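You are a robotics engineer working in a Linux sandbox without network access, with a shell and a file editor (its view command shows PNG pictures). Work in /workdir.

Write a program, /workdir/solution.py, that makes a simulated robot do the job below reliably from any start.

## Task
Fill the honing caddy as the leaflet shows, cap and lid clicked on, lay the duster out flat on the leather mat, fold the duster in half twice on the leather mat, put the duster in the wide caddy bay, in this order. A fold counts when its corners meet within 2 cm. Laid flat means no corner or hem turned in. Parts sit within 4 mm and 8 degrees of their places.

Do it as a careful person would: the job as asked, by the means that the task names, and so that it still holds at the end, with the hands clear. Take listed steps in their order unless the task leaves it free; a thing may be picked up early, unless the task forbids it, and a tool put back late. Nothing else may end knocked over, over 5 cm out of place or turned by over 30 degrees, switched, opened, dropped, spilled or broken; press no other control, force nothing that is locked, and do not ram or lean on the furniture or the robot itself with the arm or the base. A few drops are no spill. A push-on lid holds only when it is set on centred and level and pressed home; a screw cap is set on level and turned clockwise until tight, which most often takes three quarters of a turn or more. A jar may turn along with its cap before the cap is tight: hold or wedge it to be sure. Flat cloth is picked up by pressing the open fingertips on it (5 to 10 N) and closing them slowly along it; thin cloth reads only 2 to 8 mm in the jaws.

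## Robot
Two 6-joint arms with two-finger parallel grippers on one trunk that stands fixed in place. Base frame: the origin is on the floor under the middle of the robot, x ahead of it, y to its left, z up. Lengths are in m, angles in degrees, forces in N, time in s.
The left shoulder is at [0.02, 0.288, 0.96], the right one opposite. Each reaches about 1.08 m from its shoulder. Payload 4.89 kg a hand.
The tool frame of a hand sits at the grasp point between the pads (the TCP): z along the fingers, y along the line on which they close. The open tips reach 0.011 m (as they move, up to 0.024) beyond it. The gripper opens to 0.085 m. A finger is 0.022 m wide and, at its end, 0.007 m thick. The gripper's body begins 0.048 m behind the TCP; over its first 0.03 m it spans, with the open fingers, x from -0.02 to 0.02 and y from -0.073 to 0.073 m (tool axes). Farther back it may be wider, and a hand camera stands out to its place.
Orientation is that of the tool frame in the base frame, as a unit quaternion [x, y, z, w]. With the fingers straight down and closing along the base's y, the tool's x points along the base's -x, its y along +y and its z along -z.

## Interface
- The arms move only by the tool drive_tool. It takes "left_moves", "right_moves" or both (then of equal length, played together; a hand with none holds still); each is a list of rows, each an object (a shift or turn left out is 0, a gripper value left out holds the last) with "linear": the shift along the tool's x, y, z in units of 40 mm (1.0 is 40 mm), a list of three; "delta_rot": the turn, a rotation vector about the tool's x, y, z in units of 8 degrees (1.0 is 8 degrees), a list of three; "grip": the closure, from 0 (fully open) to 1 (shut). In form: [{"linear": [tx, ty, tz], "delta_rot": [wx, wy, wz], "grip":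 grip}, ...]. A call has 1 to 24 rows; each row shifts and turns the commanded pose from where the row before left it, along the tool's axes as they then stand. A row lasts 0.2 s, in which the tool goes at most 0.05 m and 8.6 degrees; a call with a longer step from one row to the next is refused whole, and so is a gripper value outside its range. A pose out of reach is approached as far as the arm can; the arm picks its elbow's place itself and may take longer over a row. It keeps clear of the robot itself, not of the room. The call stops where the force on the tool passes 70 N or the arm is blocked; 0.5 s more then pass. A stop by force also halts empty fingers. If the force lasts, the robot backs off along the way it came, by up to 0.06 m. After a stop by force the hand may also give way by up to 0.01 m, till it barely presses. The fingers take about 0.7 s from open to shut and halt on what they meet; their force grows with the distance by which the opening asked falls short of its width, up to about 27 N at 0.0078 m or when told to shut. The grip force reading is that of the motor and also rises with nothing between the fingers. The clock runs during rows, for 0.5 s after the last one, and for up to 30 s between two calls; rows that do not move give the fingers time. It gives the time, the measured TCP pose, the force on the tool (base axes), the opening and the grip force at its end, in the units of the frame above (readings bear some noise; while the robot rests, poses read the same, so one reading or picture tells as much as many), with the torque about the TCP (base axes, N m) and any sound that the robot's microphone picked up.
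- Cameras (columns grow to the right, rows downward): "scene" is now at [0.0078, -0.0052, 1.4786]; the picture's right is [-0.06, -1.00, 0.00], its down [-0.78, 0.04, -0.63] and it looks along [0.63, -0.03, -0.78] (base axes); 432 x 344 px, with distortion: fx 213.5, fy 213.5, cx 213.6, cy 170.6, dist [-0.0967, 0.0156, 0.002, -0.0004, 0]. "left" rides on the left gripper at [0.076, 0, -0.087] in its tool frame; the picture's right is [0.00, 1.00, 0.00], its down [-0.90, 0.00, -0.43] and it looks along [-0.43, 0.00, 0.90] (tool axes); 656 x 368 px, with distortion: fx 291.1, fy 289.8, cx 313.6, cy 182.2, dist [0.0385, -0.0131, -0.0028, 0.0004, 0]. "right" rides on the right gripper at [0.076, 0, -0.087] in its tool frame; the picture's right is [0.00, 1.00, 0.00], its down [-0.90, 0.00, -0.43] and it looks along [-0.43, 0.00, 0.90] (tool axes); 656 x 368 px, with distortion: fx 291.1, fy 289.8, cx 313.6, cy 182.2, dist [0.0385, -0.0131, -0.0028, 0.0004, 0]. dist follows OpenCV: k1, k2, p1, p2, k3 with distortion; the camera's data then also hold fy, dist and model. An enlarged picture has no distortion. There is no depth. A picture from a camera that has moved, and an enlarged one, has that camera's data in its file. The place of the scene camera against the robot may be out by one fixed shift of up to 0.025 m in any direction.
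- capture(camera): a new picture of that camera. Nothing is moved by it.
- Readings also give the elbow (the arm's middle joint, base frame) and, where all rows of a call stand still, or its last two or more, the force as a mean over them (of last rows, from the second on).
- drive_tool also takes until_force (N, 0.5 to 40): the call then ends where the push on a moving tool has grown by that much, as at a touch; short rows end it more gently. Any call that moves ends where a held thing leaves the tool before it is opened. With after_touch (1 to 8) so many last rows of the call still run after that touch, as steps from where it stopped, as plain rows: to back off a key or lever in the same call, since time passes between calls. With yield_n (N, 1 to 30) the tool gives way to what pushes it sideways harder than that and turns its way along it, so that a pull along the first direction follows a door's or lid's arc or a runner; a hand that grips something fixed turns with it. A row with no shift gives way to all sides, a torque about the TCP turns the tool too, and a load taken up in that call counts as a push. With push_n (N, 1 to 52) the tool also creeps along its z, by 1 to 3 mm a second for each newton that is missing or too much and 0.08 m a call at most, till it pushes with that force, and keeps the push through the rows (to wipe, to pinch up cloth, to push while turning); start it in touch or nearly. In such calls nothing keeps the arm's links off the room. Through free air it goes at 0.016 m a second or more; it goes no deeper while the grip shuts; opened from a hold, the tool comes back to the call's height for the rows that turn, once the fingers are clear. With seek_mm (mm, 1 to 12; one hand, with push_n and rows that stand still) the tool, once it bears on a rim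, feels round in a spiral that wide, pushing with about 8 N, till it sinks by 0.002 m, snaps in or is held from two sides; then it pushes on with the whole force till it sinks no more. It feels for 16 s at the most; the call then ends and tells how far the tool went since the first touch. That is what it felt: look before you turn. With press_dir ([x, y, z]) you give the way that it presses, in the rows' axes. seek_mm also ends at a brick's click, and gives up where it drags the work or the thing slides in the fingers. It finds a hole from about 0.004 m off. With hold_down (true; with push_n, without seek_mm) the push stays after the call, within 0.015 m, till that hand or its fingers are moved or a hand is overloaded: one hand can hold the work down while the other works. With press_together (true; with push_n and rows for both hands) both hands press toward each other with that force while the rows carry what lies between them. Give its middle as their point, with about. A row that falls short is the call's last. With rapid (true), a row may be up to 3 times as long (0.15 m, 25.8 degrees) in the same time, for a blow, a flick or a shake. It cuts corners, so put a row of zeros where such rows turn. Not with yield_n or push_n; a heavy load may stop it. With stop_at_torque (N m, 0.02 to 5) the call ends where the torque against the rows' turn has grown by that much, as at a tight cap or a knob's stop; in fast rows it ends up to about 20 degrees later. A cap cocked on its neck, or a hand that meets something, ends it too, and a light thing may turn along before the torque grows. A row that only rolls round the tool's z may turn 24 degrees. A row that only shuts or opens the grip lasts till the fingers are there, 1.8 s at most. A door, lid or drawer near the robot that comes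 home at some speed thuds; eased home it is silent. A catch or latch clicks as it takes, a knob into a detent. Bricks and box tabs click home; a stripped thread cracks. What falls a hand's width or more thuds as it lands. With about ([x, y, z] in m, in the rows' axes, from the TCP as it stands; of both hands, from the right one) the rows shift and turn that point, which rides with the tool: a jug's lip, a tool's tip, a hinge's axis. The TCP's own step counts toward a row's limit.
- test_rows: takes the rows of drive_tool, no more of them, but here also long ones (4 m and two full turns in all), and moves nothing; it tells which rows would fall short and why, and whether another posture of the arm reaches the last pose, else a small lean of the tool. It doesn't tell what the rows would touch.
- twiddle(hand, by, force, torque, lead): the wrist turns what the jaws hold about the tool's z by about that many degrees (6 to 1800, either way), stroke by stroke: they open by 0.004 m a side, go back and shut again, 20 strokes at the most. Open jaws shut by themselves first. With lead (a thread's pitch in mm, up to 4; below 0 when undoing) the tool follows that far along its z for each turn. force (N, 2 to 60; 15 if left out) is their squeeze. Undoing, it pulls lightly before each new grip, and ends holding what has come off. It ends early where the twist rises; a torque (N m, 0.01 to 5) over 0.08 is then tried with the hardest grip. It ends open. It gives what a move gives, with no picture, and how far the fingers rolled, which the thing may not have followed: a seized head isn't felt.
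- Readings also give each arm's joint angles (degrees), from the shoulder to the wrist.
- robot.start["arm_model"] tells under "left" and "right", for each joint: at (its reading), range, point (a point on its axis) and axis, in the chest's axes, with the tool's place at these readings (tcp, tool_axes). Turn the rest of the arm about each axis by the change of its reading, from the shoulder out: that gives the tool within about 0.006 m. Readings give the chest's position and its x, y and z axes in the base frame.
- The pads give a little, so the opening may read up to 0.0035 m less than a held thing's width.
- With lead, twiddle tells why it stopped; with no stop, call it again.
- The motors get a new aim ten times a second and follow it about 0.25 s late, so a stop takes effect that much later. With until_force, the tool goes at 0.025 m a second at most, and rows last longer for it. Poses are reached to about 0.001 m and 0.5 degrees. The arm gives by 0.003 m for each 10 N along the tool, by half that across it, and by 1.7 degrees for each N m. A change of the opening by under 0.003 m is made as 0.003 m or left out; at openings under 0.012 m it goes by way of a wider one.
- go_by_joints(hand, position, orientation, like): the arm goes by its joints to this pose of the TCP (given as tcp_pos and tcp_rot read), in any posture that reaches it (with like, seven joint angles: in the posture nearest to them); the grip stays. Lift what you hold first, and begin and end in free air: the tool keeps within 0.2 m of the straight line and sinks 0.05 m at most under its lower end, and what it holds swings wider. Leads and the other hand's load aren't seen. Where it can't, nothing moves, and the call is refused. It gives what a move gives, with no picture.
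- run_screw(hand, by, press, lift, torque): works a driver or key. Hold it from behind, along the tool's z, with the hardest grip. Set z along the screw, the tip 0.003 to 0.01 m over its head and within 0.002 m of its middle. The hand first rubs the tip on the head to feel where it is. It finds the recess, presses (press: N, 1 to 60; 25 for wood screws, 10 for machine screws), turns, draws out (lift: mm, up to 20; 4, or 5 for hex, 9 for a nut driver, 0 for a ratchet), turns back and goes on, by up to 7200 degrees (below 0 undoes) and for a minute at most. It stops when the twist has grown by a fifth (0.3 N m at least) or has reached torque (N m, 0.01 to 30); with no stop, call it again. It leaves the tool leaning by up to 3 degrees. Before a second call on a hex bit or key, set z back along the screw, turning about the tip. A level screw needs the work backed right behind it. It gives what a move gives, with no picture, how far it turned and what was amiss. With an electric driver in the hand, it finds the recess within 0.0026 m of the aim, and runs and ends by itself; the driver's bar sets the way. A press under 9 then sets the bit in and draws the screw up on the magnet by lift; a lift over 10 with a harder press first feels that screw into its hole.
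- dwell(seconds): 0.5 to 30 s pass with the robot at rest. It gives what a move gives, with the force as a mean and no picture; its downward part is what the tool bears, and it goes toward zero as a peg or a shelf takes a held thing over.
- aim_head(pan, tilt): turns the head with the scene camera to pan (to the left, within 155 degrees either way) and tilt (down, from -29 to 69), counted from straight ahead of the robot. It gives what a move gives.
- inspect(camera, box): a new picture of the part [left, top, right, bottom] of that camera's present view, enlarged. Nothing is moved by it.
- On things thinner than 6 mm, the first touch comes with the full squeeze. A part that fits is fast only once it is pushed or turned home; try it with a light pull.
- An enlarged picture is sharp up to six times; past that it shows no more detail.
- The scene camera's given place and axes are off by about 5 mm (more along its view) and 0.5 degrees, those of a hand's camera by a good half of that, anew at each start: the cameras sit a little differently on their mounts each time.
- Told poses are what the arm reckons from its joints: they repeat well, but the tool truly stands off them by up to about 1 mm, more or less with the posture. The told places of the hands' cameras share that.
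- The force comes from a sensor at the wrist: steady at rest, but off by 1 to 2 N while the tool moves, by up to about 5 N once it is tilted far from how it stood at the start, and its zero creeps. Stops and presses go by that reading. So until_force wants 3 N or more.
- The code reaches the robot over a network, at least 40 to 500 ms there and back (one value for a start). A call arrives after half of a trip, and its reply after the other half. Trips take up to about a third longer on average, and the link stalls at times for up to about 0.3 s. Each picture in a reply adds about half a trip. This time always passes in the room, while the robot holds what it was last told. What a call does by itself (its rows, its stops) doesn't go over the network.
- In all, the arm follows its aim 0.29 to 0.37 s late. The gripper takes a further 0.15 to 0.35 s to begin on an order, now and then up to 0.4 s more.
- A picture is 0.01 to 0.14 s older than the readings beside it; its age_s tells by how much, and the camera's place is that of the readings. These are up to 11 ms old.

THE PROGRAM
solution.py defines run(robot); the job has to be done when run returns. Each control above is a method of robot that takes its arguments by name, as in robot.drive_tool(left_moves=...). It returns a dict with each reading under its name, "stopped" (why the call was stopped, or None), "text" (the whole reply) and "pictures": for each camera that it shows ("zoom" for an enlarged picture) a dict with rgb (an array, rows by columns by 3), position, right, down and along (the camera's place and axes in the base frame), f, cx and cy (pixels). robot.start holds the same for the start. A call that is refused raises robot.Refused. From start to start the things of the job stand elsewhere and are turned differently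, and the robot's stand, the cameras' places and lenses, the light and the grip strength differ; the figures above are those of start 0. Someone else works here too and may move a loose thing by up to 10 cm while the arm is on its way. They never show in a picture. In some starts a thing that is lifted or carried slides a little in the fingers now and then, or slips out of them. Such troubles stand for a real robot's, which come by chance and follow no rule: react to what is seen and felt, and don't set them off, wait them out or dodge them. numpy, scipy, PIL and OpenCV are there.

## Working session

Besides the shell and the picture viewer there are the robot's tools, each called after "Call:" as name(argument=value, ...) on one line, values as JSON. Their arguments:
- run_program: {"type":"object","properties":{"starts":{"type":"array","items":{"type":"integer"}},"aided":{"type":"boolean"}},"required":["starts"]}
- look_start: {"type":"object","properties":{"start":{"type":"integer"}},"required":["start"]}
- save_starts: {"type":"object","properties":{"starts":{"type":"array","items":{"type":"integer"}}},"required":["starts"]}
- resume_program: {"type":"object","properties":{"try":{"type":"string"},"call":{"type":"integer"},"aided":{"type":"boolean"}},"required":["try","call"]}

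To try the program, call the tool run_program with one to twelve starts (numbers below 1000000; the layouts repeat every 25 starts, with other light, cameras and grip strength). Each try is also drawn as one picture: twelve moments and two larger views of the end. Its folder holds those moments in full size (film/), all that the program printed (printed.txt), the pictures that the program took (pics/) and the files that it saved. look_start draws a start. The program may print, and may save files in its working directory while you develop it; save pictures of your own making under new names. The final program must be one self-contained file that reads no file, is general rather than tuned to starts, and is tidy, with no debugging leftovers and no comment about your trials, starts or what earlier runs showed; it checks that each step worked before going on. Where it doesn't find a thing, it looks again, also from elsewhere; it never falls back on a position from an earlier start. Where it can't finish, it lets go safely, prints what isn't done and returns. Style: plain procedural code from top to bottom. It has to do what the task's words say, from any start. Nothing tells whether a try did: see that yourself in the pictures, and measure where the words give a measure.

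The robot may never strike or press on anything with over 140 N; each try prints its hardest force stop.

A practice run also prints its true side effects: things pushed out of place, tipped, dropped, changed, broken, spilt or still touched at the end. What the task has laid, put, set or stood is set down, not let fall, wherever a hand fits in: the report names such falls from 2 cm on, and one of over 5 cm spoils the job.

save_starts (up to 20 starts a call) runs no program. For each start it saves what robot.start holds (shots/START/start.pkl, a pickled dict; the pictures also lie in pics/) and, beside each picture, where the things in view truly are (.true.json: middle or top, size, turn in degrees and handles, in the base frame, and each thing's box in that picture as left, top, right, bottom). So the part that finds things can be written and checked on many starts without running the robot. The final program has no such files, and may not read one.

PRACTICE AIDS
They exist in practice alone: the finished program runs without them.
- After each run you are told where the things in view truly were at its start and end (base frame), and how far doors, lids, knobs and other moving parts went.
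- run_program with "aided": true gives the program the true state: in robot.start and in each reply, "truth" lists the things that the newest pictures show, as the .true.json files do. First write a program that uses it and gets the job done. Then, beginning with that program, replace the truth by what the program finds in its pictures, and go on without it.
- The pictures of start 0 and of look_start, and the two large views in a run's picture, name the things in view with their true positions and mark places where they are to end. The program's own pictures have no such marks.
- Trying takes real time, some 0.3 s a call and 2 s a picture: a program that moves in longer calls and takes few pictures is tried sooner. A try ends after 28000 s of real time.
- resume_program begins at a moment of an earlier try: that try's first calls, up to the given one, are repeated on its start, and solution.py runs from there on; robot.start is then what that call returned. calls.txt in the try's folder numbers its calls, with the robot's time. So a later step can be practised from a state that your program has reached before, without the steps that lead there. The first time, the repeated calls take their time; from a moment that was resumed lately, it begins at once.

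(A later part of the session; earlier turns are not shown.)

```bash
cd /workdir; ls; wc -l src/*.py; cat src/k_cloth.py
```

```text
dev
pics
runs
shots
solution.py
src
start0
tools
  181 src/a_kin.py
  141 src/b_move.py
   74 src/c_cam.py
   59 src/d_colour.py
  108 src/e_things.py
  252 src/f_see.py
  122 src/g_survey.py
  148 src/h_plan.py
  272 src/i_parts.py
  167 src/j_cloth_see.py
  419 src/k_cloth.py
   19 src/z_run.py
 1962 total


# ---------------------------------------------------------------- handling the duster

ALONG, BACK = np.eye(3)[:2]
HANDS = {"right": 1, "left": -1}
PINCH_OPENING, PINCH_INSET, ROLL_OPENING, ROLL_DEPTH, TWO_PLIES = 0.072, 0.013, 0.046, 0.016, 0.0014
STILL = {"linear": [0, 0, 0]}
FOLD_STOPS = [(0.02, 0.112, 0.1), (0.13, 0.11, 0.4), (0.11, 0.092, 0.4), (0.06, 0.075, 0.6), (-0.035, 0.012, 1.2)]
DRAW_ROOM = (0.25, 0.165, 0.18, 0.205)


def on_top(point, height=0.0):
    """The point at this height above the mat or the bare bench, whichever is there."""
    return flat(point, height + MAT_THICK * (np.abs(point[:2]).max() < MAT_HALF))


def is_level(start, end, spare):
    """Whether a strip of this half width lies all on the mat or all on the bare bench."""
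    strip = np.vstack([np.linspace(start, end, 6) + side * spare * leftward(unit(end - start)) for side in (-1, 1)])
    return np.ptp([on_top(point)[2] for point in strip]) == 0 and within(np.eye(4), BENCH_TOP, strip).all()


def hand_at(job, place, camera_side, pointing=0.0):
    """The tool pose with the shut fingertips at this place, and the fingers pointing down and so much aside."""
    return job["bench"] @ pose(place, tool_axes(pointing - UP, camera_side)) @ pose(-tip_reach(0) * UP)


def hand_on(job, place, camera_side, lean=0.0):
    """The tool pose with the fingertips bearing on this place, and the wrist leaning to the camera's side."""
    T = hand_at(job, on_top(place), camera_side, -lean * camera_side)
    return T @ pose([-0.011 * np.sign(lean), 0, 0])


def hand_under(job, place, way, lean, opening, roll=0.0):
    """The tool pose with the tip of the lower finger at this place, and the fingers leaning to point this way."""
    axes = tool_axes(lean * way - UP, -leftward(way)) @ turn(UP, roll)
    return job["bench"] @ pose(place, axes) @ pose([0, -opening / 2, -tip_reach(opening)])


def to_shoulder(job, hand, place):
    return unit(flat(apply(inverse(job["bench"]), ARM_BASE * [1, HANDS[hand], 1]) - place))


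def fingertips(job, T):
    return apply(inverse(job["bench"]) @ T, tip_reach(0) * UP)


def abreast(job, stops, spacing, across=-BACK, aside=0.0):
    """Paths of both hands side by side, through stops: how far ahead of the mat's middle, how high, how leaning."""
    splay, ahead = np.clip(6 * (0.2 - spacing), 0, 0.6), leftward(across)
    splays = {"left": splay * across[0] / 2, "right": splay * (1 - across[0] / 2)}
    return {hand: [hand_at(job, flat(far * ahead + (side * spacing / 2 - aside) * across, height + 0.01 * splays[hand]),
                           side * across, lean * ahead - side * splays[hand] * np.hypot(1, lean) * across) for far, height, lean in stops]
            for hand, side in HANDS.items()}


def is_clear(job, paths, opening):
    """Whether the arms can go through these poses together, clear of the room and of each other."""
    solids, last = obstacles(job, ["mat", "duster"]), {}
    legs = len(next(iter(paths.values()))) - 1
    for at in np.linspace(0, legs, 4 * legs + 1):
        balls = []
        for hand, path in paths.items():
            joints = solve_arm(hand, blend(path[int(at)], path[min(int(at) + 1, legs)], at % 1), 5)
            if joints is None or np.abs(joints - last.get(hand, joints)).max() > 90:
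                return False
            last[hand] = joints
            balls.append(arm_balls(hand, joints, opening if at == 0 else 0.0))
        if distance_to(solids, np.vstack(balls) * [1, 1, 1, 1.1] + [0, 0, 0.006, 0]) < 0.003:
            return False
        if len(balls) == 2 and distance_between(*balls) < 0:
            return False
    return True


def wrench(job, hand):
    return np.array([force(job, hand), job["now"][hand + "_ft_torque"]]) @ tcp(job, hand)[:3, :3]


def touch_down(job, poses, opening):
    """Sets the fingertips on the cloth; gives what each wrist read just before, or None if it couldn't get there."""
    poses = {hand: poses[hand] @ pose((tip_reach(0) - tip_reach(opening)) * UP) for hand in HANDS if hand in poses}
    if not get_to(job, {hand: shifted(T, 0.07 * UP) for hand, T in poses.items()}, opening):
        return None
    drive(job, {hand: [shifted(T, 0.015 * UP)] for hand, T in poses.items()}, step=0.02, rest=2)
    free = {hand: wrench(job, hand) for hand in poses}
    for hand, T in poses.items():
        drive(job, {hand: [shifted(T, -0.003 * UP)]}, step=0.004, until_force=5)
    return free


def pinch(job, poses, opening=PINCH_OPENING):
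    """Presses both open fingertips evenly on the cloth and gathers it; gives the least thickness that a hand holds."""
    free = touch_down(job, poses, opening)
    if free is None:
        return 0.0
    off_middle = dict.fromkeys(poses, 0.0)
    for _ in range(5):
        rows = {hand + "_moves": [{"delta_rot": [-3 * off, 0, 0]}, STILL, STILL, STILL] for hand, off in off_middle.items()}
        note(job, job["robot"].drive_tool(**rows, push_n=8))
        for hand in poses:
            push, torque = wrench(job, hand) - free[hand]
            off_middle[hand] = float(np.clip((torque[0] + tip_reach(opening) * push[1]) / min(push[2], -4), -0.04, 0.04))
        if max(map(abs, off_middle.values())) < 0.012:
            break
    for _ in range(4):
        count = int(max(gap(job, hand) for hand in poses) / 0.008) + 2
        rows = {hand + "_moves": [{"grip": closure(width * (width > 0.013))} for width in np.linspace(gap(job, hand), 0, count)[1:]]
                + [STILL] * 2 for hand in poses}
        if not note(job, job["robot"].drive_tool(**rows, push_n=8))["stopped"]:
            break
    rise(job, poses, 0.008, step=0.004, rest=1)
    held = [gap(job, hand) for hand in poses]
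    if min(held) < TWO_PLIES or max(held) > 0.012:
        unpinch(job, poses, max(held) + 0.03)
        return 0.0
    return min(held)


def roll_up(job, hand, place, inward, run, least):
    """Rolls all plies of a folded edge up into the jaws; tells whether they hold at least this thickness."""
    if not touch_down(job, {hand: hand_on(job, place, -HANDS[hand] * leftward(inward))}, ROLL_OPENING):
        return False
    step = (run / 9 / 0.04 * job["bench"][:3, :3] @ inward @ tcp(job, hand)[:3, :3]).tolist()
    rows = [{"linear": step, "grip": closure(width)} for width in np.minimum(np.linspace(0.078, 0.014, 9), ROLL_OPENING)]
    note(job, job["robot"].drive_tool(**{hand + "_moves": [STILL] * 2 + rows + [STILL]}, push_n=6))
    rise(job, [hand], 0.005)
    if grip(job, hand, 0.0) < least:
        unpinch(job, [hand])
        return False
    return True


def unpinch(job, hands, opening=0.03):
    """Opens leaning fingers upward and upright ones to both sides, and draws them off the cloth."""
    poses = {hand: tcp(job, hand) for hand in hands}
    poses = {hand: T @ pose([0, opening / 2 * np.clip(3 * T[2, 1], -1, 1), 0]) for hand, T in poses.items()}
    drive(job, {hand: [T] for hand, T in poses.items()}, step=opening / 4, openings=dict.fromkeys(hands, opening), rest=2)
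    away = {hand: -0.09 * T[2, 1] * flat(T[:3, 1]) for hand, T in poses.items()}
    drive(job, {hand: [shifted(T, away[hand] + 0.015 * UP), shifted(T, away[hand] + 0.06 * UP)] for hand, T in poses.items()}, step=0.015)


def trail(job, paths, step=0.02):
    """Trails the held cloth along these paths; if the hands are stopped on the way, they set it down there."""
    stopped = drive(job, paths, step=step, rest=1)
    if stopped:
        rise(job, paths, 0.02 - min(fingertips(job, tcp(job, hand))[2] for hand in paths), step=0.005, until_force=6)
        unpinch(job, paths)
    return not stopped


def smooth_out(job, way):
    """Undoes both pinches: the front fingertips press on the cloth's last strip and draw it this way as they open."""
    widths, rows = np.minimum(np.arange(0.014, 0.122, 0.005), 0.084), {}
    for first in (STILL, {"grip": closure(widths[0])}):
        note(job, job["robot"].drive_tool(left_moves=[first], right_moves=[first]))
        for hand in HANDS:
            rise(job, [hand], -0.016, step=0.003, until_force=4)
    for hand in HANDS:
        axes = job["bench"][:3, :3].T @ tcp(job, hand)[:3, :3]
        front = np.column_stack([0 * widths, np.sign(way @ axes[:, 1]) * widths / 2, tip_reach(widths)])
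        rows[hand + "_moves"] = [STILL] * 2 + [{"linear": ((0.005 * way @ axes - shift) / 0.04).tolist(), "grip": closure(width)}
                                               for shift, width in zip(np.diff(front, axis=0), widths[1:])] + [STILL]
    note(job, job["robot"].drive_tool(**rows, push_n=6))
    rise(job, HANDS, 0.06, step=0.015)


def corner_holds(job, hand, corner, side):
    """Ways to pinch the cloth near a corner, best on this one of its two hems."""
    tip, inward, hem = corner["tip"], corner["inward"], corner["hems"][side]
    holds = [(cost + 1.5 * (corner["runs"][side] < 0.06), tip + 0.06 * hem + (1 - 2 * side) * inset * leftward(hem), hem, inset, 0.15)
             for cost, inset in ((0, PINCH_INSET), (0.4, 0.028), (1.0, 0.043))] + [(1, tip + 0.043 * inward, inward, 0.03, 0.19)]
    if corner["angle"] < 62:
        holds = [(1, tip + 0.022 * inward, leftward(inward), 0.015, 0.22), (3, tip + 0.043 * inward, inward, 0.03, 0.19)]
    holds = [{"cost": cost + 2 * abs(lean), "pose": hand_on(job, place, way * leftward(line), lean), "inset": inset, "drop": drop}
             for cost, place, line, inset, drop in holds if is_level(place - 0.043 * line, place + 0.043 * line, 0.012)
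             for way in (1, -1) for lean in (0, 0.25, -0.25, 0.5, -0.5)]
    return [hold for hold in holds if is_clear(job, {hand: [hold["pose"]]}, PINCH_OPENING)]


def plan_lay(job, cloth, mistrust):
    """How both hands take the duster up by two neighbouring corners, and which way they trail it, the same face up."""
    corners, options = cloth_corners(cloth), []
    holds = {(k, hand, side): corner_holds(job, hand, corner, side) for k, corner in enumerate(corners) for hand in HANDS for side in (0, 1)}
    doubts = [corner["doubt"] + mistrust(corner["tip"]) for corner in corners]
    for (i, first), (k, second) in itertools.permutations(enumerate(corners), 2):
        span, side = second["tip"] - first["tip"], np.roll(cloth["rim"], -first["at"], 0)[:second["at"] - first["at"]]
        doubt = (doubts[i] + doubts[k] + 230 * max(0, norm(span) - SIDE - 0.005) + 12 * abs(len(side) / 1000 - SIDE)
                 + 50 * np.max((side - first["tip"]) @ leftward(unit(span))))
        for hands in itertools.permutations(HANDS):
            for A, B in itertools.product(holds[i, hands[0], 0], holds[k, hands[1], 1]):
                twist = 2 + (A["pose"][:3, 0] - B["pose"][:3, 0]) @ job["bench"][:3, :3] @ unit(span)
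                options.append((1.5 * doubt + A["cost"] + B["cost"] + 1.5 * twist, dict(zip(hands, (A, B))), -HANDS[hands[0]]))
    for _, pair, toward in sorted(options, key=lambda option: option[0])[:1500]:
        spacing = norm(fingertips(job, pair["left"]["pose"]) - fingertips(job, pair["right"]["pose"])) - 0.01
        drop = max(hold["drop"] for hold in pair.values())
        tops = abreast(job, [(0, drop + 0.04, 0.9)], spacing)
        paths = {hand: [hold["pose"], shifted(hold["pose"], 0.03 * UP), shifted(blend(hold["pose"], tops[hand][0], 0.3), 0.06 * UP), tops[hand][0]]
                 for hand, hold in pair.items()}
        if is_clear(job, paths, PINCH_OPENING):
            return {"paths": paths, "toward": toward, "drop": drop, "aside": (pair["right"]["inset"] - pair["left"]["inset"]) / 2}
    return None


def lay(job, plan):
    """Takes the duster up, stretches it, trails it out on the mat and turns its last strip outward."""
    toward, drop = plan["toward"], plan["drop"]
    if not pinch(job, {hand: path[0] for hand, path in plan["paths"].items()}):
        return False
    job["cloth near"] = MAT_CORNERS
    top = (0, drop + 0.04, 0.9)
    if not trail(job, {hand: path[2:] for hand, path in plan["paths"].items()}, 0.03):
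        return False
    drive(job, abreast(job, [top], SIDE - 0.01), step=0.0025, until_force=3)
    spacing = norm(fingertips(job, tcp(job, "right")) - fingertips(job, tcp(job, "left"))) - 0.005
    stops = [top] + [(-0.135 * toward, drop + height, 0.75 - 0.25 * toward) for height in (0.02, -0.01)]
    stops += [(far * toward + (drop - 0.15) * (toward - 1) / 2, height, lean * (0.44 * toward + 0.06))
              for far, height, lean in ((-0.005, 0.045, 0.6), (0.038, 0.038, 1), (0.022, 0.013, 1), (0.025, 0.013, -0.24))]
    if not trail(job, abreast(job, stops, spacing, aside=plan["aside"] - 0.015), 0.025):
        return False
    smooth_out(job, toward * ALONG)
    return True


def draws(job, hems):
    """Ways to draw the duster by a straight hem, so that what is slack or tucked under behind it comes out.

    Each is its gain, the hem's number, two points of the hem and where they are to go."""
    for k, hem in enumerate(hems):
        way, along, repeats = heading(90 * k - 90), heading(90 * k), job["pulls"].count(k)
        lack = max(hems[k - 2]["fault"], *(SIDE - hems[k - flank]["length"] for flank in (1, 3)))
        here, aside = hem["ends"].mean(0) @ way, hem["ends"].mean(0) @ along
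        wish = SIDE / 2 if lack < 0.009 else 0.14 if here + 2 * lack < 0.145 else min(here + 2 * lack + 0.025, DRAW_ROOM[k])
        shares = np.array([[-1], [1]]) * (0.3 if repeats == 1 and lack < 0.015 else 0.5)
        for far in (wish, min(wish, 0.157)):
            gain = min(lack - 0.005, (far - here) / 2) + 0.3 * (SIDE / 2 - here) - max(0, hem["fault"] - 0.007) - 0.002 * max(0, hem["skew"] - 2)
            if gain > 0.003 and far > np.max(hem["ends"] @ way) and hem["fault"] < 0.014 and hem["length"] > 0.19 and repeats < 3:
                middle = far * way + (aside - np.clip(aside, (here - far) / 10, (far - here) / 10)) * along
                yield (gain / (1 + repeats), k, hem["ends"].mean(0) + shares * np.diff(hem["ends"], axis=0),
                       middle + shares * min(SIDE + 0.002, norm(hem["ends"][1] - hem["ends"][0]) + 0.015) * along)


def stretches(hems):
    """Ways to pull two corners apart that lie too near to each other, in the same form as the draws."""
    for i, k in itertools.combinations(range(4), 2):
        ends = np.array([hems[i]["ends"][0], hems[k]["ends"][0]])
        lack = (np.sqrt(2) * SIDE if k - i == 2 else SIDE - 0.003) - norm(ends[1] - ends[0])
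        yield lack, STRETCH, ends, ends + np.outer((-1, 1), (lack / 2 + 0.004) * unit(ends[1] - ends[0]))


def plan_pull(job, cloth):
    """The most useful stretch or draw that the arms can make: its number, and the paths of both hands."""
    hems, middle = hems_of(cloth), cloth["rim"].mean(0)
    is_open = on_mat(cloth) and max(hem["fault"] for hem in hems) < 0.0135 and misfit(cloth, SIDE) < 0.022
    options = stretches(hems) if is_open and job["pulls"][-2:] != [STRETCH] * 2 else draws(job, hems)
    for (_, number, ends, goals), lean, swing in itertools.product(sorted(options, key=lambda option: -option[0]), (0.15, 0.45, 0.8, 1.2), (0, -30)):
        paths = {}
        for hand, k in zip(HANDS, np.argsort(ends @ (BACK - ALONG / 2))):
            heel, camera_side = 0.008 * unit(flat(goals[k] - ends[k])), turn(UP, swing) @ to_shoulder(job, hand, ends[k])
            places = np.linspace(ends[k], goals[k], int(norm(goals[k] - ends[k]) / 0.008) + 3) + 0.019 * unit(middle - ends[k])
            paths[hand] = [shifted(hand_on(job, place - heel, camera_side, lean), job["bench"][:3, :3] @ heel) for place in places]
        if is_clear(job, {hand: [path[0], path[-1]] for hand, path in paths.items()}, 0.0):
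            return number, paths
    return None


def pull(job, paths):
    """Presses the shut fingertips on the cloth and draws it along."""
    if touch_down(job, {hand: path[0] for hand, path in paths.items()}, 0.0):
        sunk = {hand: (tcp(job, hand)[2, 3] - path[0][2, 3] - 0.0005) * UP for hand, path in paths.items()}
        drive(job, {hand: [shifted(T, sunk[hand]) for T in path[1:]] for hand, path in paths.items()}, step=0.012, push_n=6, rest=1)
        rise(job, paths, 0.06, step=0.02)


def fetch_back(job, cloth):
    """Pinches the duster wherever the right hand gets at it, and trails it onto the mat."""
    depth = ndimage.distance_transform_edt(cloth["area"])
    places = cloth["origin"] + flat(np.argwhere(depth > min(25, 0.8 * depth.max()))[:, ::-1]) / 1000
    away = -to_shoulder(job, "right", places.mean(0))
    for height, place in itertools.product((0, BAY[2], SHAPES["caddy"]["height"]), job["chance"].choice(places, 40)):
        camera_side = heading(job["chance"].uniform(0, 360))
        path = [shifted(hand_on(job, place, camera_side, 0.3 * (camera_side @ away < -0.7)), height * UP)]
        path += [hand_at(job, stop, camera_side, 0.6 * away) for stop in (flat(place, 0.28), (0.05, 0, 0.28), (0.05, 0, 0.15), (-0.05, 0, 0.025))]
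        if is_clear(job, {"right": path}, PINCH_OPENING):
            if pinch(job, {"right": path[0]}) and trail(job, {"right": path[1:]}, 0.03):
                unpinch(job, ["right"])
                job["cloth near"] = MAT_CORNERS
            return


def flatten(job, cloth):
    """One step toward a flat duster: a pull if it lies nearly open, or else a new lay."""
    plan = len(job["pulls"]) < np.interp(share_shown(cloth), (0.7, 0.9, 0.97), (0, 3, 9)) and plan_pull(job, cloth)
    if plan:
        job["pulls"].append(plan[0])
        pull(job, plan[1])
        job["cloth near"] = np.vstack([cloth["rim"], *(fingertips(job, path[-1]) for path in plan[1].values())])
        return
    toward = job["laid toward"]
    front = np.max(toward * cloth["rim"][:, 0])
    plan = plan_lay(job, cloth, lambda tip: (toward * tip[0] > front - 0.07) + job["chance"].uniform(0, min(job["lays"] / 5, 1.5)))
    job.update({"pulls": [], "lays": job["lays"] + 1, "laid toward": plan["toward"] if plan and lay(job, plan) else 0})
    if not plan:
        fetch_back(job, cloth)


def fold_once(job, cloth):
    """Pinches up the middle line at both side hems and lays the two halves down on one another."""
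    right, left = (on_edge(cloth, hem["corners"].mean(0) - spare * ALONG, hem["outward"]) for hem, spare in zip(hems_of(cloth)[::2], (0.002, 0)))
    across, spacing = unit(right - left), norm(right - left) - 2 * PINCH_INSET
    if pinch(job, {hand: hand_on(job, (left + right + side * spacing * across) / 2, side * across) for hand, side in HANDS.items()}):
        rise(job, HANDS, 0.07, step=0.015)
        if trail(job, abreast(job, FOLD_STOPS, spacing - 0.002), 0.015):
            unpinch(job, HANDS)


def carry_over(job, fold, inward, ahead, spacing):
    """Paths on which both hands turn the near end of the halved duster over, about this point on its folded edge."""
    paths = {"left": [], "right": []}
    for angle, slack, right_lean, left_lean in ((25, 0.002, 0.8, 1.6), (45, 0.004, 0.4, 2.2), (70, 0.006, 0.3, 2.5), (90, 0.006, 0.3, 2.5),
                                                (110, 0.006, 0.3, 2.2), (135, 0.005, 0.3, 2), (155, 0.003, 0.3, 1.6), (173, 0, 0.3, 1.2)):
        spoke, short = turn(-inward, angle) @ -ahead, np.interp(angle, (110, 155), (0, 0.009))
        paths["left"].append(hand_under(job, fold + (0.101 - slack) * spoke + ROLL_DEPTH * inward, inward, left_lean, 0, 180 - angle))
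        place = fold + (0.09 - slack - short) * spoke + spacing * inward - 0.008 * unit(right_lean * ahead - UP)
        paths["right"].append(hand_under(job, place, ahead, right_lean, 0.003))
    return paths


def fold_again(job, cloth):
    """The left hand lifts the near end by its fold, the right one slides in under it to the hems, and both turn it over."""
    hems = hems_of(cloth)[1]
    inward, ahead = hems["outward"], leftward(hems["outward"])
    corner = on_edge(cloth, hems["corners"][0] - 0.118 * inward + 0.022 * ahead, inward)
    corner = flat(corner - 0.022 * ahead, MAT_THICK)
    spacing = max(0.09, (hems["corners"][0] - corner) @ inward - 0.023)
    frame = pose(corner, np.column_stack([inward, ahead, UP]))

    def left(*place, lean=1.2):
        return hand_under(job, apply(frame, place), inward, lean, 0, 180)

    def right(*place, opening=0.04, roll=0):
        return hand_under(job, apply(frame, place), ahead, 1.2, opening, roll)

    if not (get_to(job, {"right": right(0.06, -0.08, 0.04)}, 0.04) and roll_up(job, "left", corner + 0.02 * ahead, inward, 0.036, TWO_PLIES)
            and trail(job, {"left": [left(0.018, 0.02, 0.012, lean=0.8), left(0.026, 0.026, 0.045)]}, 0.01)):
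        return
    drive(job, {"right": [right(0.038, far, 0.013, roll=35) for far in (-0.02, 0.022)]}, step=0.012, rest=1)
    if not trail(job, {"right": [right(0.07, 0.024, 0.009, roll=10), right(spacing, 0.024, 0.008)],
                       "left": [left(0.022, 0.024, 0.035), left(ROLL_DEPTH, 0.02, 0.012)]}, 0.008):
        return
    drive(job, {"right": [right(spacing, 0.024, 0.009, opening=0.003)]}, step=0.006, openings={"right": 0}, rest=3)
    if min(gap(job, hand) for hand in HANDS) < TWO_PLIES:
        unpinch(job, HANDS)
    elif trail(job, carry_over(job, corner + (hems["length"] / 2 - 0.001) * ahead, inward, ahead, spacing), 0.012):
        T, way = tcp(job, "right"), job["bench"][:3, :3] @ ahead
        drive(job, {"right": [shifted(T, 0.022 * way + 0.002 * UP)]}, step=0.006, openings={"right": 0.045}, rest=1)
        drive(job, {"right": [shifted(T, 0.05 * way + height * UP) for height in (0.004, 0.04)]}, step=0.008, rest=1)
        unpinch(job, ["left"])


def plan_stow(job, held, inward, drop, facing):
    """The path on which the right hand lifts the folded duster over all that stands in the way and lays it in the bay."""
    caddy = inverse(job["bench"]) @ job["things"]["caddy"]
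    bay, backs = apply(caddy, BAY), [caddy[:3, :3] @ heading(facing + angle) for angle in range(0, 360, 90)]
    way_there, solids = apply(job["bench"], flat(np.linspace(held, bay, 20))), stack_solids(things_as_solids(job, ["caddy"]))
    top = drop + (0.055 if distances(solids, way_there + 0.085 * UP).min() > 0.08 else 0.14)
    for back, least in itertools.product(sorted(backs, key=lambda back: -back @ inward), (0, 0.2, 0.4, 0.6, 0.8)):
        stops = [(held + far * drop * inward, inward, height, lean) for far, height, lean in ((0, 0.03, 0.2), (0.2, 0.8 * drop, 0.1), (0.3, top, 0))]
        stops += [(bay + far * drop * back, back, height, lean) for far, height, lean in (
            (0.2, top, 0), (0.6, drop + 0.028, 0), (0.4, 0.96 * drop, 0.1), (-0.05, 0.72 * drop, 0.3), (-0.32, 0.42 * drop, 0.45), (-0.39, 0.021, 0.55))]
        path = [hand_at(job, flat(place, height), -leftward(way), max(lean, least) * way) for place, way, height, lean in stops]
        if is_clear(job, {"right": path}, 0.0) and is_clear(job, {"right": [shifted(path[-1], job["bench"][:3, :3] @ flat(-0.025 * back, 0.02))]}, 0.03):
            return path
    return None


BY_CORNER = [True]


def stow(job, cloth):
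    """Takes the folded duster by its last fold and lays it in the caddy's wide bay."""
    hems = hems_of(cloth)
    find_caddy(job, survey(job, [apply(inverse(job["bench"]), job["things"]["caddy"][:3, 3])[0]]))
    if BY_CORNER[0]:
        inward = unit(hems[2]["corners"][0] - hems[0]["corners"][0])
        place, run = hems[0]["ends"][0] + 0.005 * inward, 0.026
        path = plan_stow(job, place + ROLL_DEPTH * inward, inward, 0.145, 45)
    else:
        inward = -hems[0]["outward"]
        place, run = on_edge(cloth, hems[0]["corners"].mean(0), inward), 0.03
        path = plan_stow(job, place + ROLL_DEPTH * inward, inward, 0.102, 0)
    if path and roll_up(job, "right", place, inward, run, TWO_PLIES) and trail(job, {"right": path}, 0.015):
        unpinch(job, ["right"])
        job["cloth near"] = apply(inverse(job["bench"]) @ job["things"]["caddy"], box_corners(BAY, BAY_HALF))


# What the duster is to become, step by step: the move that leads there, the check of it, and the height of its outline then.
STAGES = [("laid flat", flatten, is_flat, 0.003), ("folded once", fold_once, is_halved, 0.005),
          ("folded twice", fold_again, is_quartered, 0.008), ("put in the bay", stow, is_stowed, 0.013)]


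def tend_duster(job):
    """Takes the duster through its stages, looking after each move and starting anew after a mishap; gives how many it passed."""
    done = 0
    while job["now"]["time"] < TIME_ALLOWED:
        cloth = see_cloth(job, STAGES[done][3])
        if cloth is None:
            break
        done = next((stage + 1 for stage in (done, max(done - 1, 0)) if STAGES[stage][2](job, cloth)), 0)
        if done == len(STAGES):
            break
        if done:
            job.update({"pulls": [], "lays": 0, "laid toward": 0})
        STAGES[done][1](job, cloth)
    return done


TIME_ALLOWED = 4500
```

```bash
cd /workdir; cat src/j_cloth_see.py; cat src/z_run.py; cat dev/full.py
```

```text
# ---------------------------------------------------------------- seeing the duster (places count from the mat's middle)

SIDE, QUARTER = 0.245, 0.12
MAT_HALF, MAT_THICK = 0.153, 0.003
MAT_CORNERS = box_corners(0, (0.14, 0.14, 0))
BAY, BAY_HALF = np.array([-0.074, 0, 0.008]), np.array([0.092, 0.095, 0])
STRETCH = -1


def flat(points, height=0.0):
    points = np.asarray(points, float)[..., :2]
    return np.concatenate([points, np.full_like(points[..., :1], height)], -1)


def leftward(way):
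    return np.cross(UP, flat(way))


def cloth_map(job, views, middle, level):
    """The duster as seen from straight above, a pixel to the millimetre, or None."""
    origin = flat(middle, level) - [0.28, 0.28, 0]
    grid = apply(job["bench"], origin + flat(np.dstack(np.meshgrid(*[np.arange(560) / 1000] * 2))))
    pixels = [project(view, grid) for view in views]
    clear = np.array([sample(clear_area(view), at) > 0.99 for view, at in zip(views, pixels)])
    yellow = np.array([sample(cloth_patch(view).astype(np.float32), at) > 0.5 for view, at in zip(views, pixels)])
    area = np.all(yellow | ~clear, axis=0) & np.any(yellow & clear, axis=0)
    if area.sum() < 4000:
        return None
    rim = max(cv2.findContours(area.astype(np.uint8), cv2.RETR_EXTERNAL, cv2.CHAIN_APPROX_NONE)[0], key=len)[:, 0]
    whole = ndimage.binary_erosion(clear.any(0), iterations=3)[rim[:, 1], rim[:, 0]].all()
    rim = ndimage.gaussian_filter1d(rim.astype(float), 1.2, axis=0, mode="wrap")
    marks = np.concatenate([[0], np.cumsum(norm(np.diff(rim, axis=0)))])
    rim = np.column_stack([np.interp(np.arange(marks[-1]), marks, column) for column in rim.T])
    shade = np.array([np.log(sample(view["rgb"], at).mean(2) + 4) for view, at in zip(views, pixels)])
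    return {"origin": origin, "area": area, "raised": np.any(yellow & clear, axis=0) & ~area, "shade": shade,
            "rim": origin + flat(rim) / 1000, "whole": whole}


def rest_hands(job, hands):
    for hand in hands:
        if norm(tcp(job, hand)[:3, 3] - REST[hand][:3, 3]) > 0.02:
            travel(job, hand, REST[hand], 0.03, ignore=["duster"])


def get_to(job, goals, opening):
    """Takes free hands to their goals, if need be in the other order and by way of their resting places."""
    for order in ([*goals], [*goals][::-1], [*goals]):
        if all(travel(job, hand, goals[hand], opening, ignore=["duster"]) for hand in order):
            return True
        rest_hands(job, 2 * order)
    return False


def see_cloth(job, level):
    """Looks at the duster from two sides, first where it should lie and then all round; None if it isn't found."""
    bench, around = job["bench"], job["cloth near"]
    rest_hands(job, ["left"])
    for middle, half in (((around.min(0) + around.max(0)) / 2, np.ptp(around, axis=0) / 2 + 0.03),
                         ((0, -0.15, 0), (0.3, 0.26, 0)), ((0.1, -0.05, 0), (0.35, 0.3, 0))):
        points = apply(bench, box_corners(flat(middle, 0.01), flat(half, 0.01)))
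        views = [go_and_look(job, "right", points, 0.27 + half[1], bench[:3, :3] @ (slant, 0.15, -1)) for slant in (-0.2, 0.2)]
        cloth = cloth_map(job, [view for view in views if view], middle, level) if any(views) else None
        if cloth and cloth["whole"]:
            note_heap(job, next(filter(None, views)))
            return cloth
    return None


def near(cloth, point, reach):
    rows, columns = np.ogrid[:560, :560]
    x, y = 1000 * (point - cloth["origin"])[:2]
    return np.hypot(columns - x, rows - y) < 1000 * reach


def creases(cloth):
    """How sharply the brightness changes at each place inside the duster."""
    slopes = [ndimage.gaussian_gradient_magnitude(shade, 1.3) for shade in cloth["shade"]]
    return np.mean(slopes, axis=0) * ndimage.binary_erosion(cloth["area"], iterations=5)


def straight_run(side):
    """How far a stretch of the outline keeps straight, and its way."""
    length = 25
    while length + 5 < len(side) and np.ptp(side[3:length + 5] @ leftward(unit(side[length + 5] - side[3]))) < 0.003 + length / 30000:
        length += 5
    return length / 1000, unit(side[min(length, 90)] - side[4])


def cloth_corners(cloth):
    """The points of the outline that may be true corners, in their order round it, each with its two hems."""
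    rim, found, lines = cloth["rim"], [], creases(cloth)

    def angles(reach):
        before, after = unit(np.roll(rim, reach, 0) - rim), unit(np.roll(rim, -reach, 0) - rim)
        return np.degrees(np.arctan2(np.cross(before, after)[:, 2], (before * after).sum(1))) % 360

    close, wide = angles(6), angles(24)
    blunt = 0.4 * close + 0.6 * wide
    for k in np.flatnonzero((blunt == ndimage.minimum_filter1d(blunt, 51, mode="wrap")) & (blunt < 140)):
        runs, hems = zip(*[straight_run(rim[(k + way * np.arange(245)) % len(rim)]) for way in (-1, 1)])
        inward = unit(rim[k - 24] + rim[(k + 24) % len(rim)] - 2 * rim[k])
        tip = rim[k] - 0.002 * inward
        odds = (lines[near(cloth, tip, 0.04)].sum() / 20 + 1.35 * np.log(10 + cloth["raised"][near(cloth, tip, 0.025)].sum())
                + max(0, wide[k] - 90) / 20 - 12 * norm(tip - rim.mean(0)) - 6)
        found.append({"tip": tip, "inward": inward, "hems": hems, "runs": runs, "angle": wide[k], "at": k, "doubt": np.logaddexp(0, odds)})
    return found


def hems_of(cloth):
    """The four sides of a duster that lies more or less foursquare, anticlockwise from the one at the bench's front."""
    rim = cloth["rim"]
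    angle = wrap(cv2.minAreaRect((1000 * rim[:, :2]).astype(np.float32))[2], 90)
    marks = [np.argmax(rim @ heading(angle + diagonal)) for diagonal in (-135, -45, 45, 135, -135)]
    sides = [rim[first - np.arange((first - last) % len(rim) + 1)] for first, last in zip(marks, marks[1:])]
    trunks = [side[len(side) // 7:len(side) - len(side) // 7] for side in sides]
    skews = [np.clip(wrap(bearing(np.linspace(-1, 1, len(trunk)) @ trunk) - angle - 90 * k), -30, 30) for k, trunk in enumerate(trunks)]
    outwards = np.array([heading(angle + skew + 90 * k - 90) for k, skew in enumerate(skews)])
    fars = np.array([trunk.mean(0) @ way for trunk, way in zip(trunks, outwards)])
    corners = flat([np.linalg.solve(outwards[[k - 1, k], :2], fars[[k - 1, k]]) for k in (0, 1, 2, 3, 0)], rim[0, 2])
    blunt = norm(corners - rim.mean(0)) - norm(rim[marks] - rim.mean(0))
    return [{"ends": side[[0, -1]], "corners": corners[k:k + 2], "outward": outwards[k], "length": norm(corners[k + 1] - corners[k]),
             "skew": abs(skews[k] - np.median(skews)), "fault": max(np.ptp(side @ outwards[k]), *blunt[k:k + 2])} for k, side in enumerate(sides)]


def on_edge(cloth, place, inward):
    """The point of the outline that lies in line with this place, and near it."""
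    rim = cloth["rim"] - place
    return place + np.mean(rim[np.argsort(np.abs(rim @ leftward(inward)) + norm(rim))[:16]] @ inward) * inward


def share_shown(cloth):
    return cloth["area"].sum() / (1000 * SIDE) ** 2


def misfit(cloth, side):
    """How far the duster's outline is from a square with straight sides of this length."""
    return max(max(hem["fault"], abs(hem["length"] - side)) for hem in hems_of(cloth))


def on_mat(cloth):
    return np.abs(cloth["rim"][:, :2]).max() < MAT_HALF


def is_flat(job, cloth):
    """Whether the duster lies on the mat with every hem and corner out, and square enough to be folded."""
    a, b, c, d = (hem["ends"][0] for hem in hems_of(cloth))
    shear = abs(norm(a - c) - norm(b - d))
    return on_mat(cloth) and misfit(cloth, SIDE + 0.003) < 0.0115 and shear < 0.0065 + 0.002 * job["pulls"].count(STRETCH)


def is_halved(job, cloth):
    """Whether it lies on the mat in half; a ply that stood out would make it longer or wider than that."""
    near_end, hems, _, _ = hems_of(cloth)
    width, length = (np.ptp(cloth["rim"] @ way) for way in (hems["outward"], leftward(hems["outward"])))
    return (on_mat(cloth) and hems["fault"] < 0.01 and hems["length"] > 0.236 and length < 0.256 and width < 0.132
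            and near_end["length"] > 0.106 and share_shown(cloth) > 0.45)


def is_quartered(job, cloth):
    return on_mat(cloth) and misfit(cloth, QUARTER) < 0.013


def is_stowed(job, cloth):
    in_bay = within(job["things"]["caddy"], (BAY - BAY_HALF, BAY + BAY_HALF), apply(job["bench"], cloth["rim"]))
    return in_bay.all() and misfit(cloth, QUARTER) < 0.015


# ---------------------------------------------------------------- the job

def new_job(robot):
    return {"robot": robot, "now": robot.start, "things": {}, "seated": [], "heap": [], "paint": {}, "heard": [],
            "pulls": [], "lays": 0, "laid toward": 0, "chance": np.random.default_rng(0),
            "mount error": {camera: np.eye(4) for camera in ("left", "right", "scene")}}


def run(robot):
    job = new_job(robot)
    if not get_to_know(job):
        print("Not done: anything, as the caddy and the mat weren't found.")
        return
    done = tend_duster(job) if fill_caddy(job) else 0
    rest_hands(job, 2 * [*HANDS])
    undone = [name + " in its place" for name in SEATS if name not in job["seated"]] + ["duster " + stage[0] for stage in STAGES[done:]]
    print("Not done: " + ", ".join(undone) + "." if undone else "Done.")
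_fill = fill_caddy
def fill_caddy(job):
    r = _fill(job); log('CADDY', r, 'real', round(time.time() - _t0)); return True
_CAP = 2700
_tend = tend_duster
def tend_duster(job):
    BY_CORNER[0] = int(job['robot'].start['left_tcp_pos'][0] * 1e4 + .5) % 2 == 0; log('BY_CORNER', BY_CORNER[0])
    return _tend(job)
_flatten = STAGES[0][1]
def flatten(job, cloth):
    global TIME_ALLOWED
    if time.time() - _t0 > _CAP: TIME_ALLOWED = 0; return log('CAP')
    _flatten(job, cloth)
STAGES[0] = (STAGES[0][0], flatten, *STAGES[0][2:])
```

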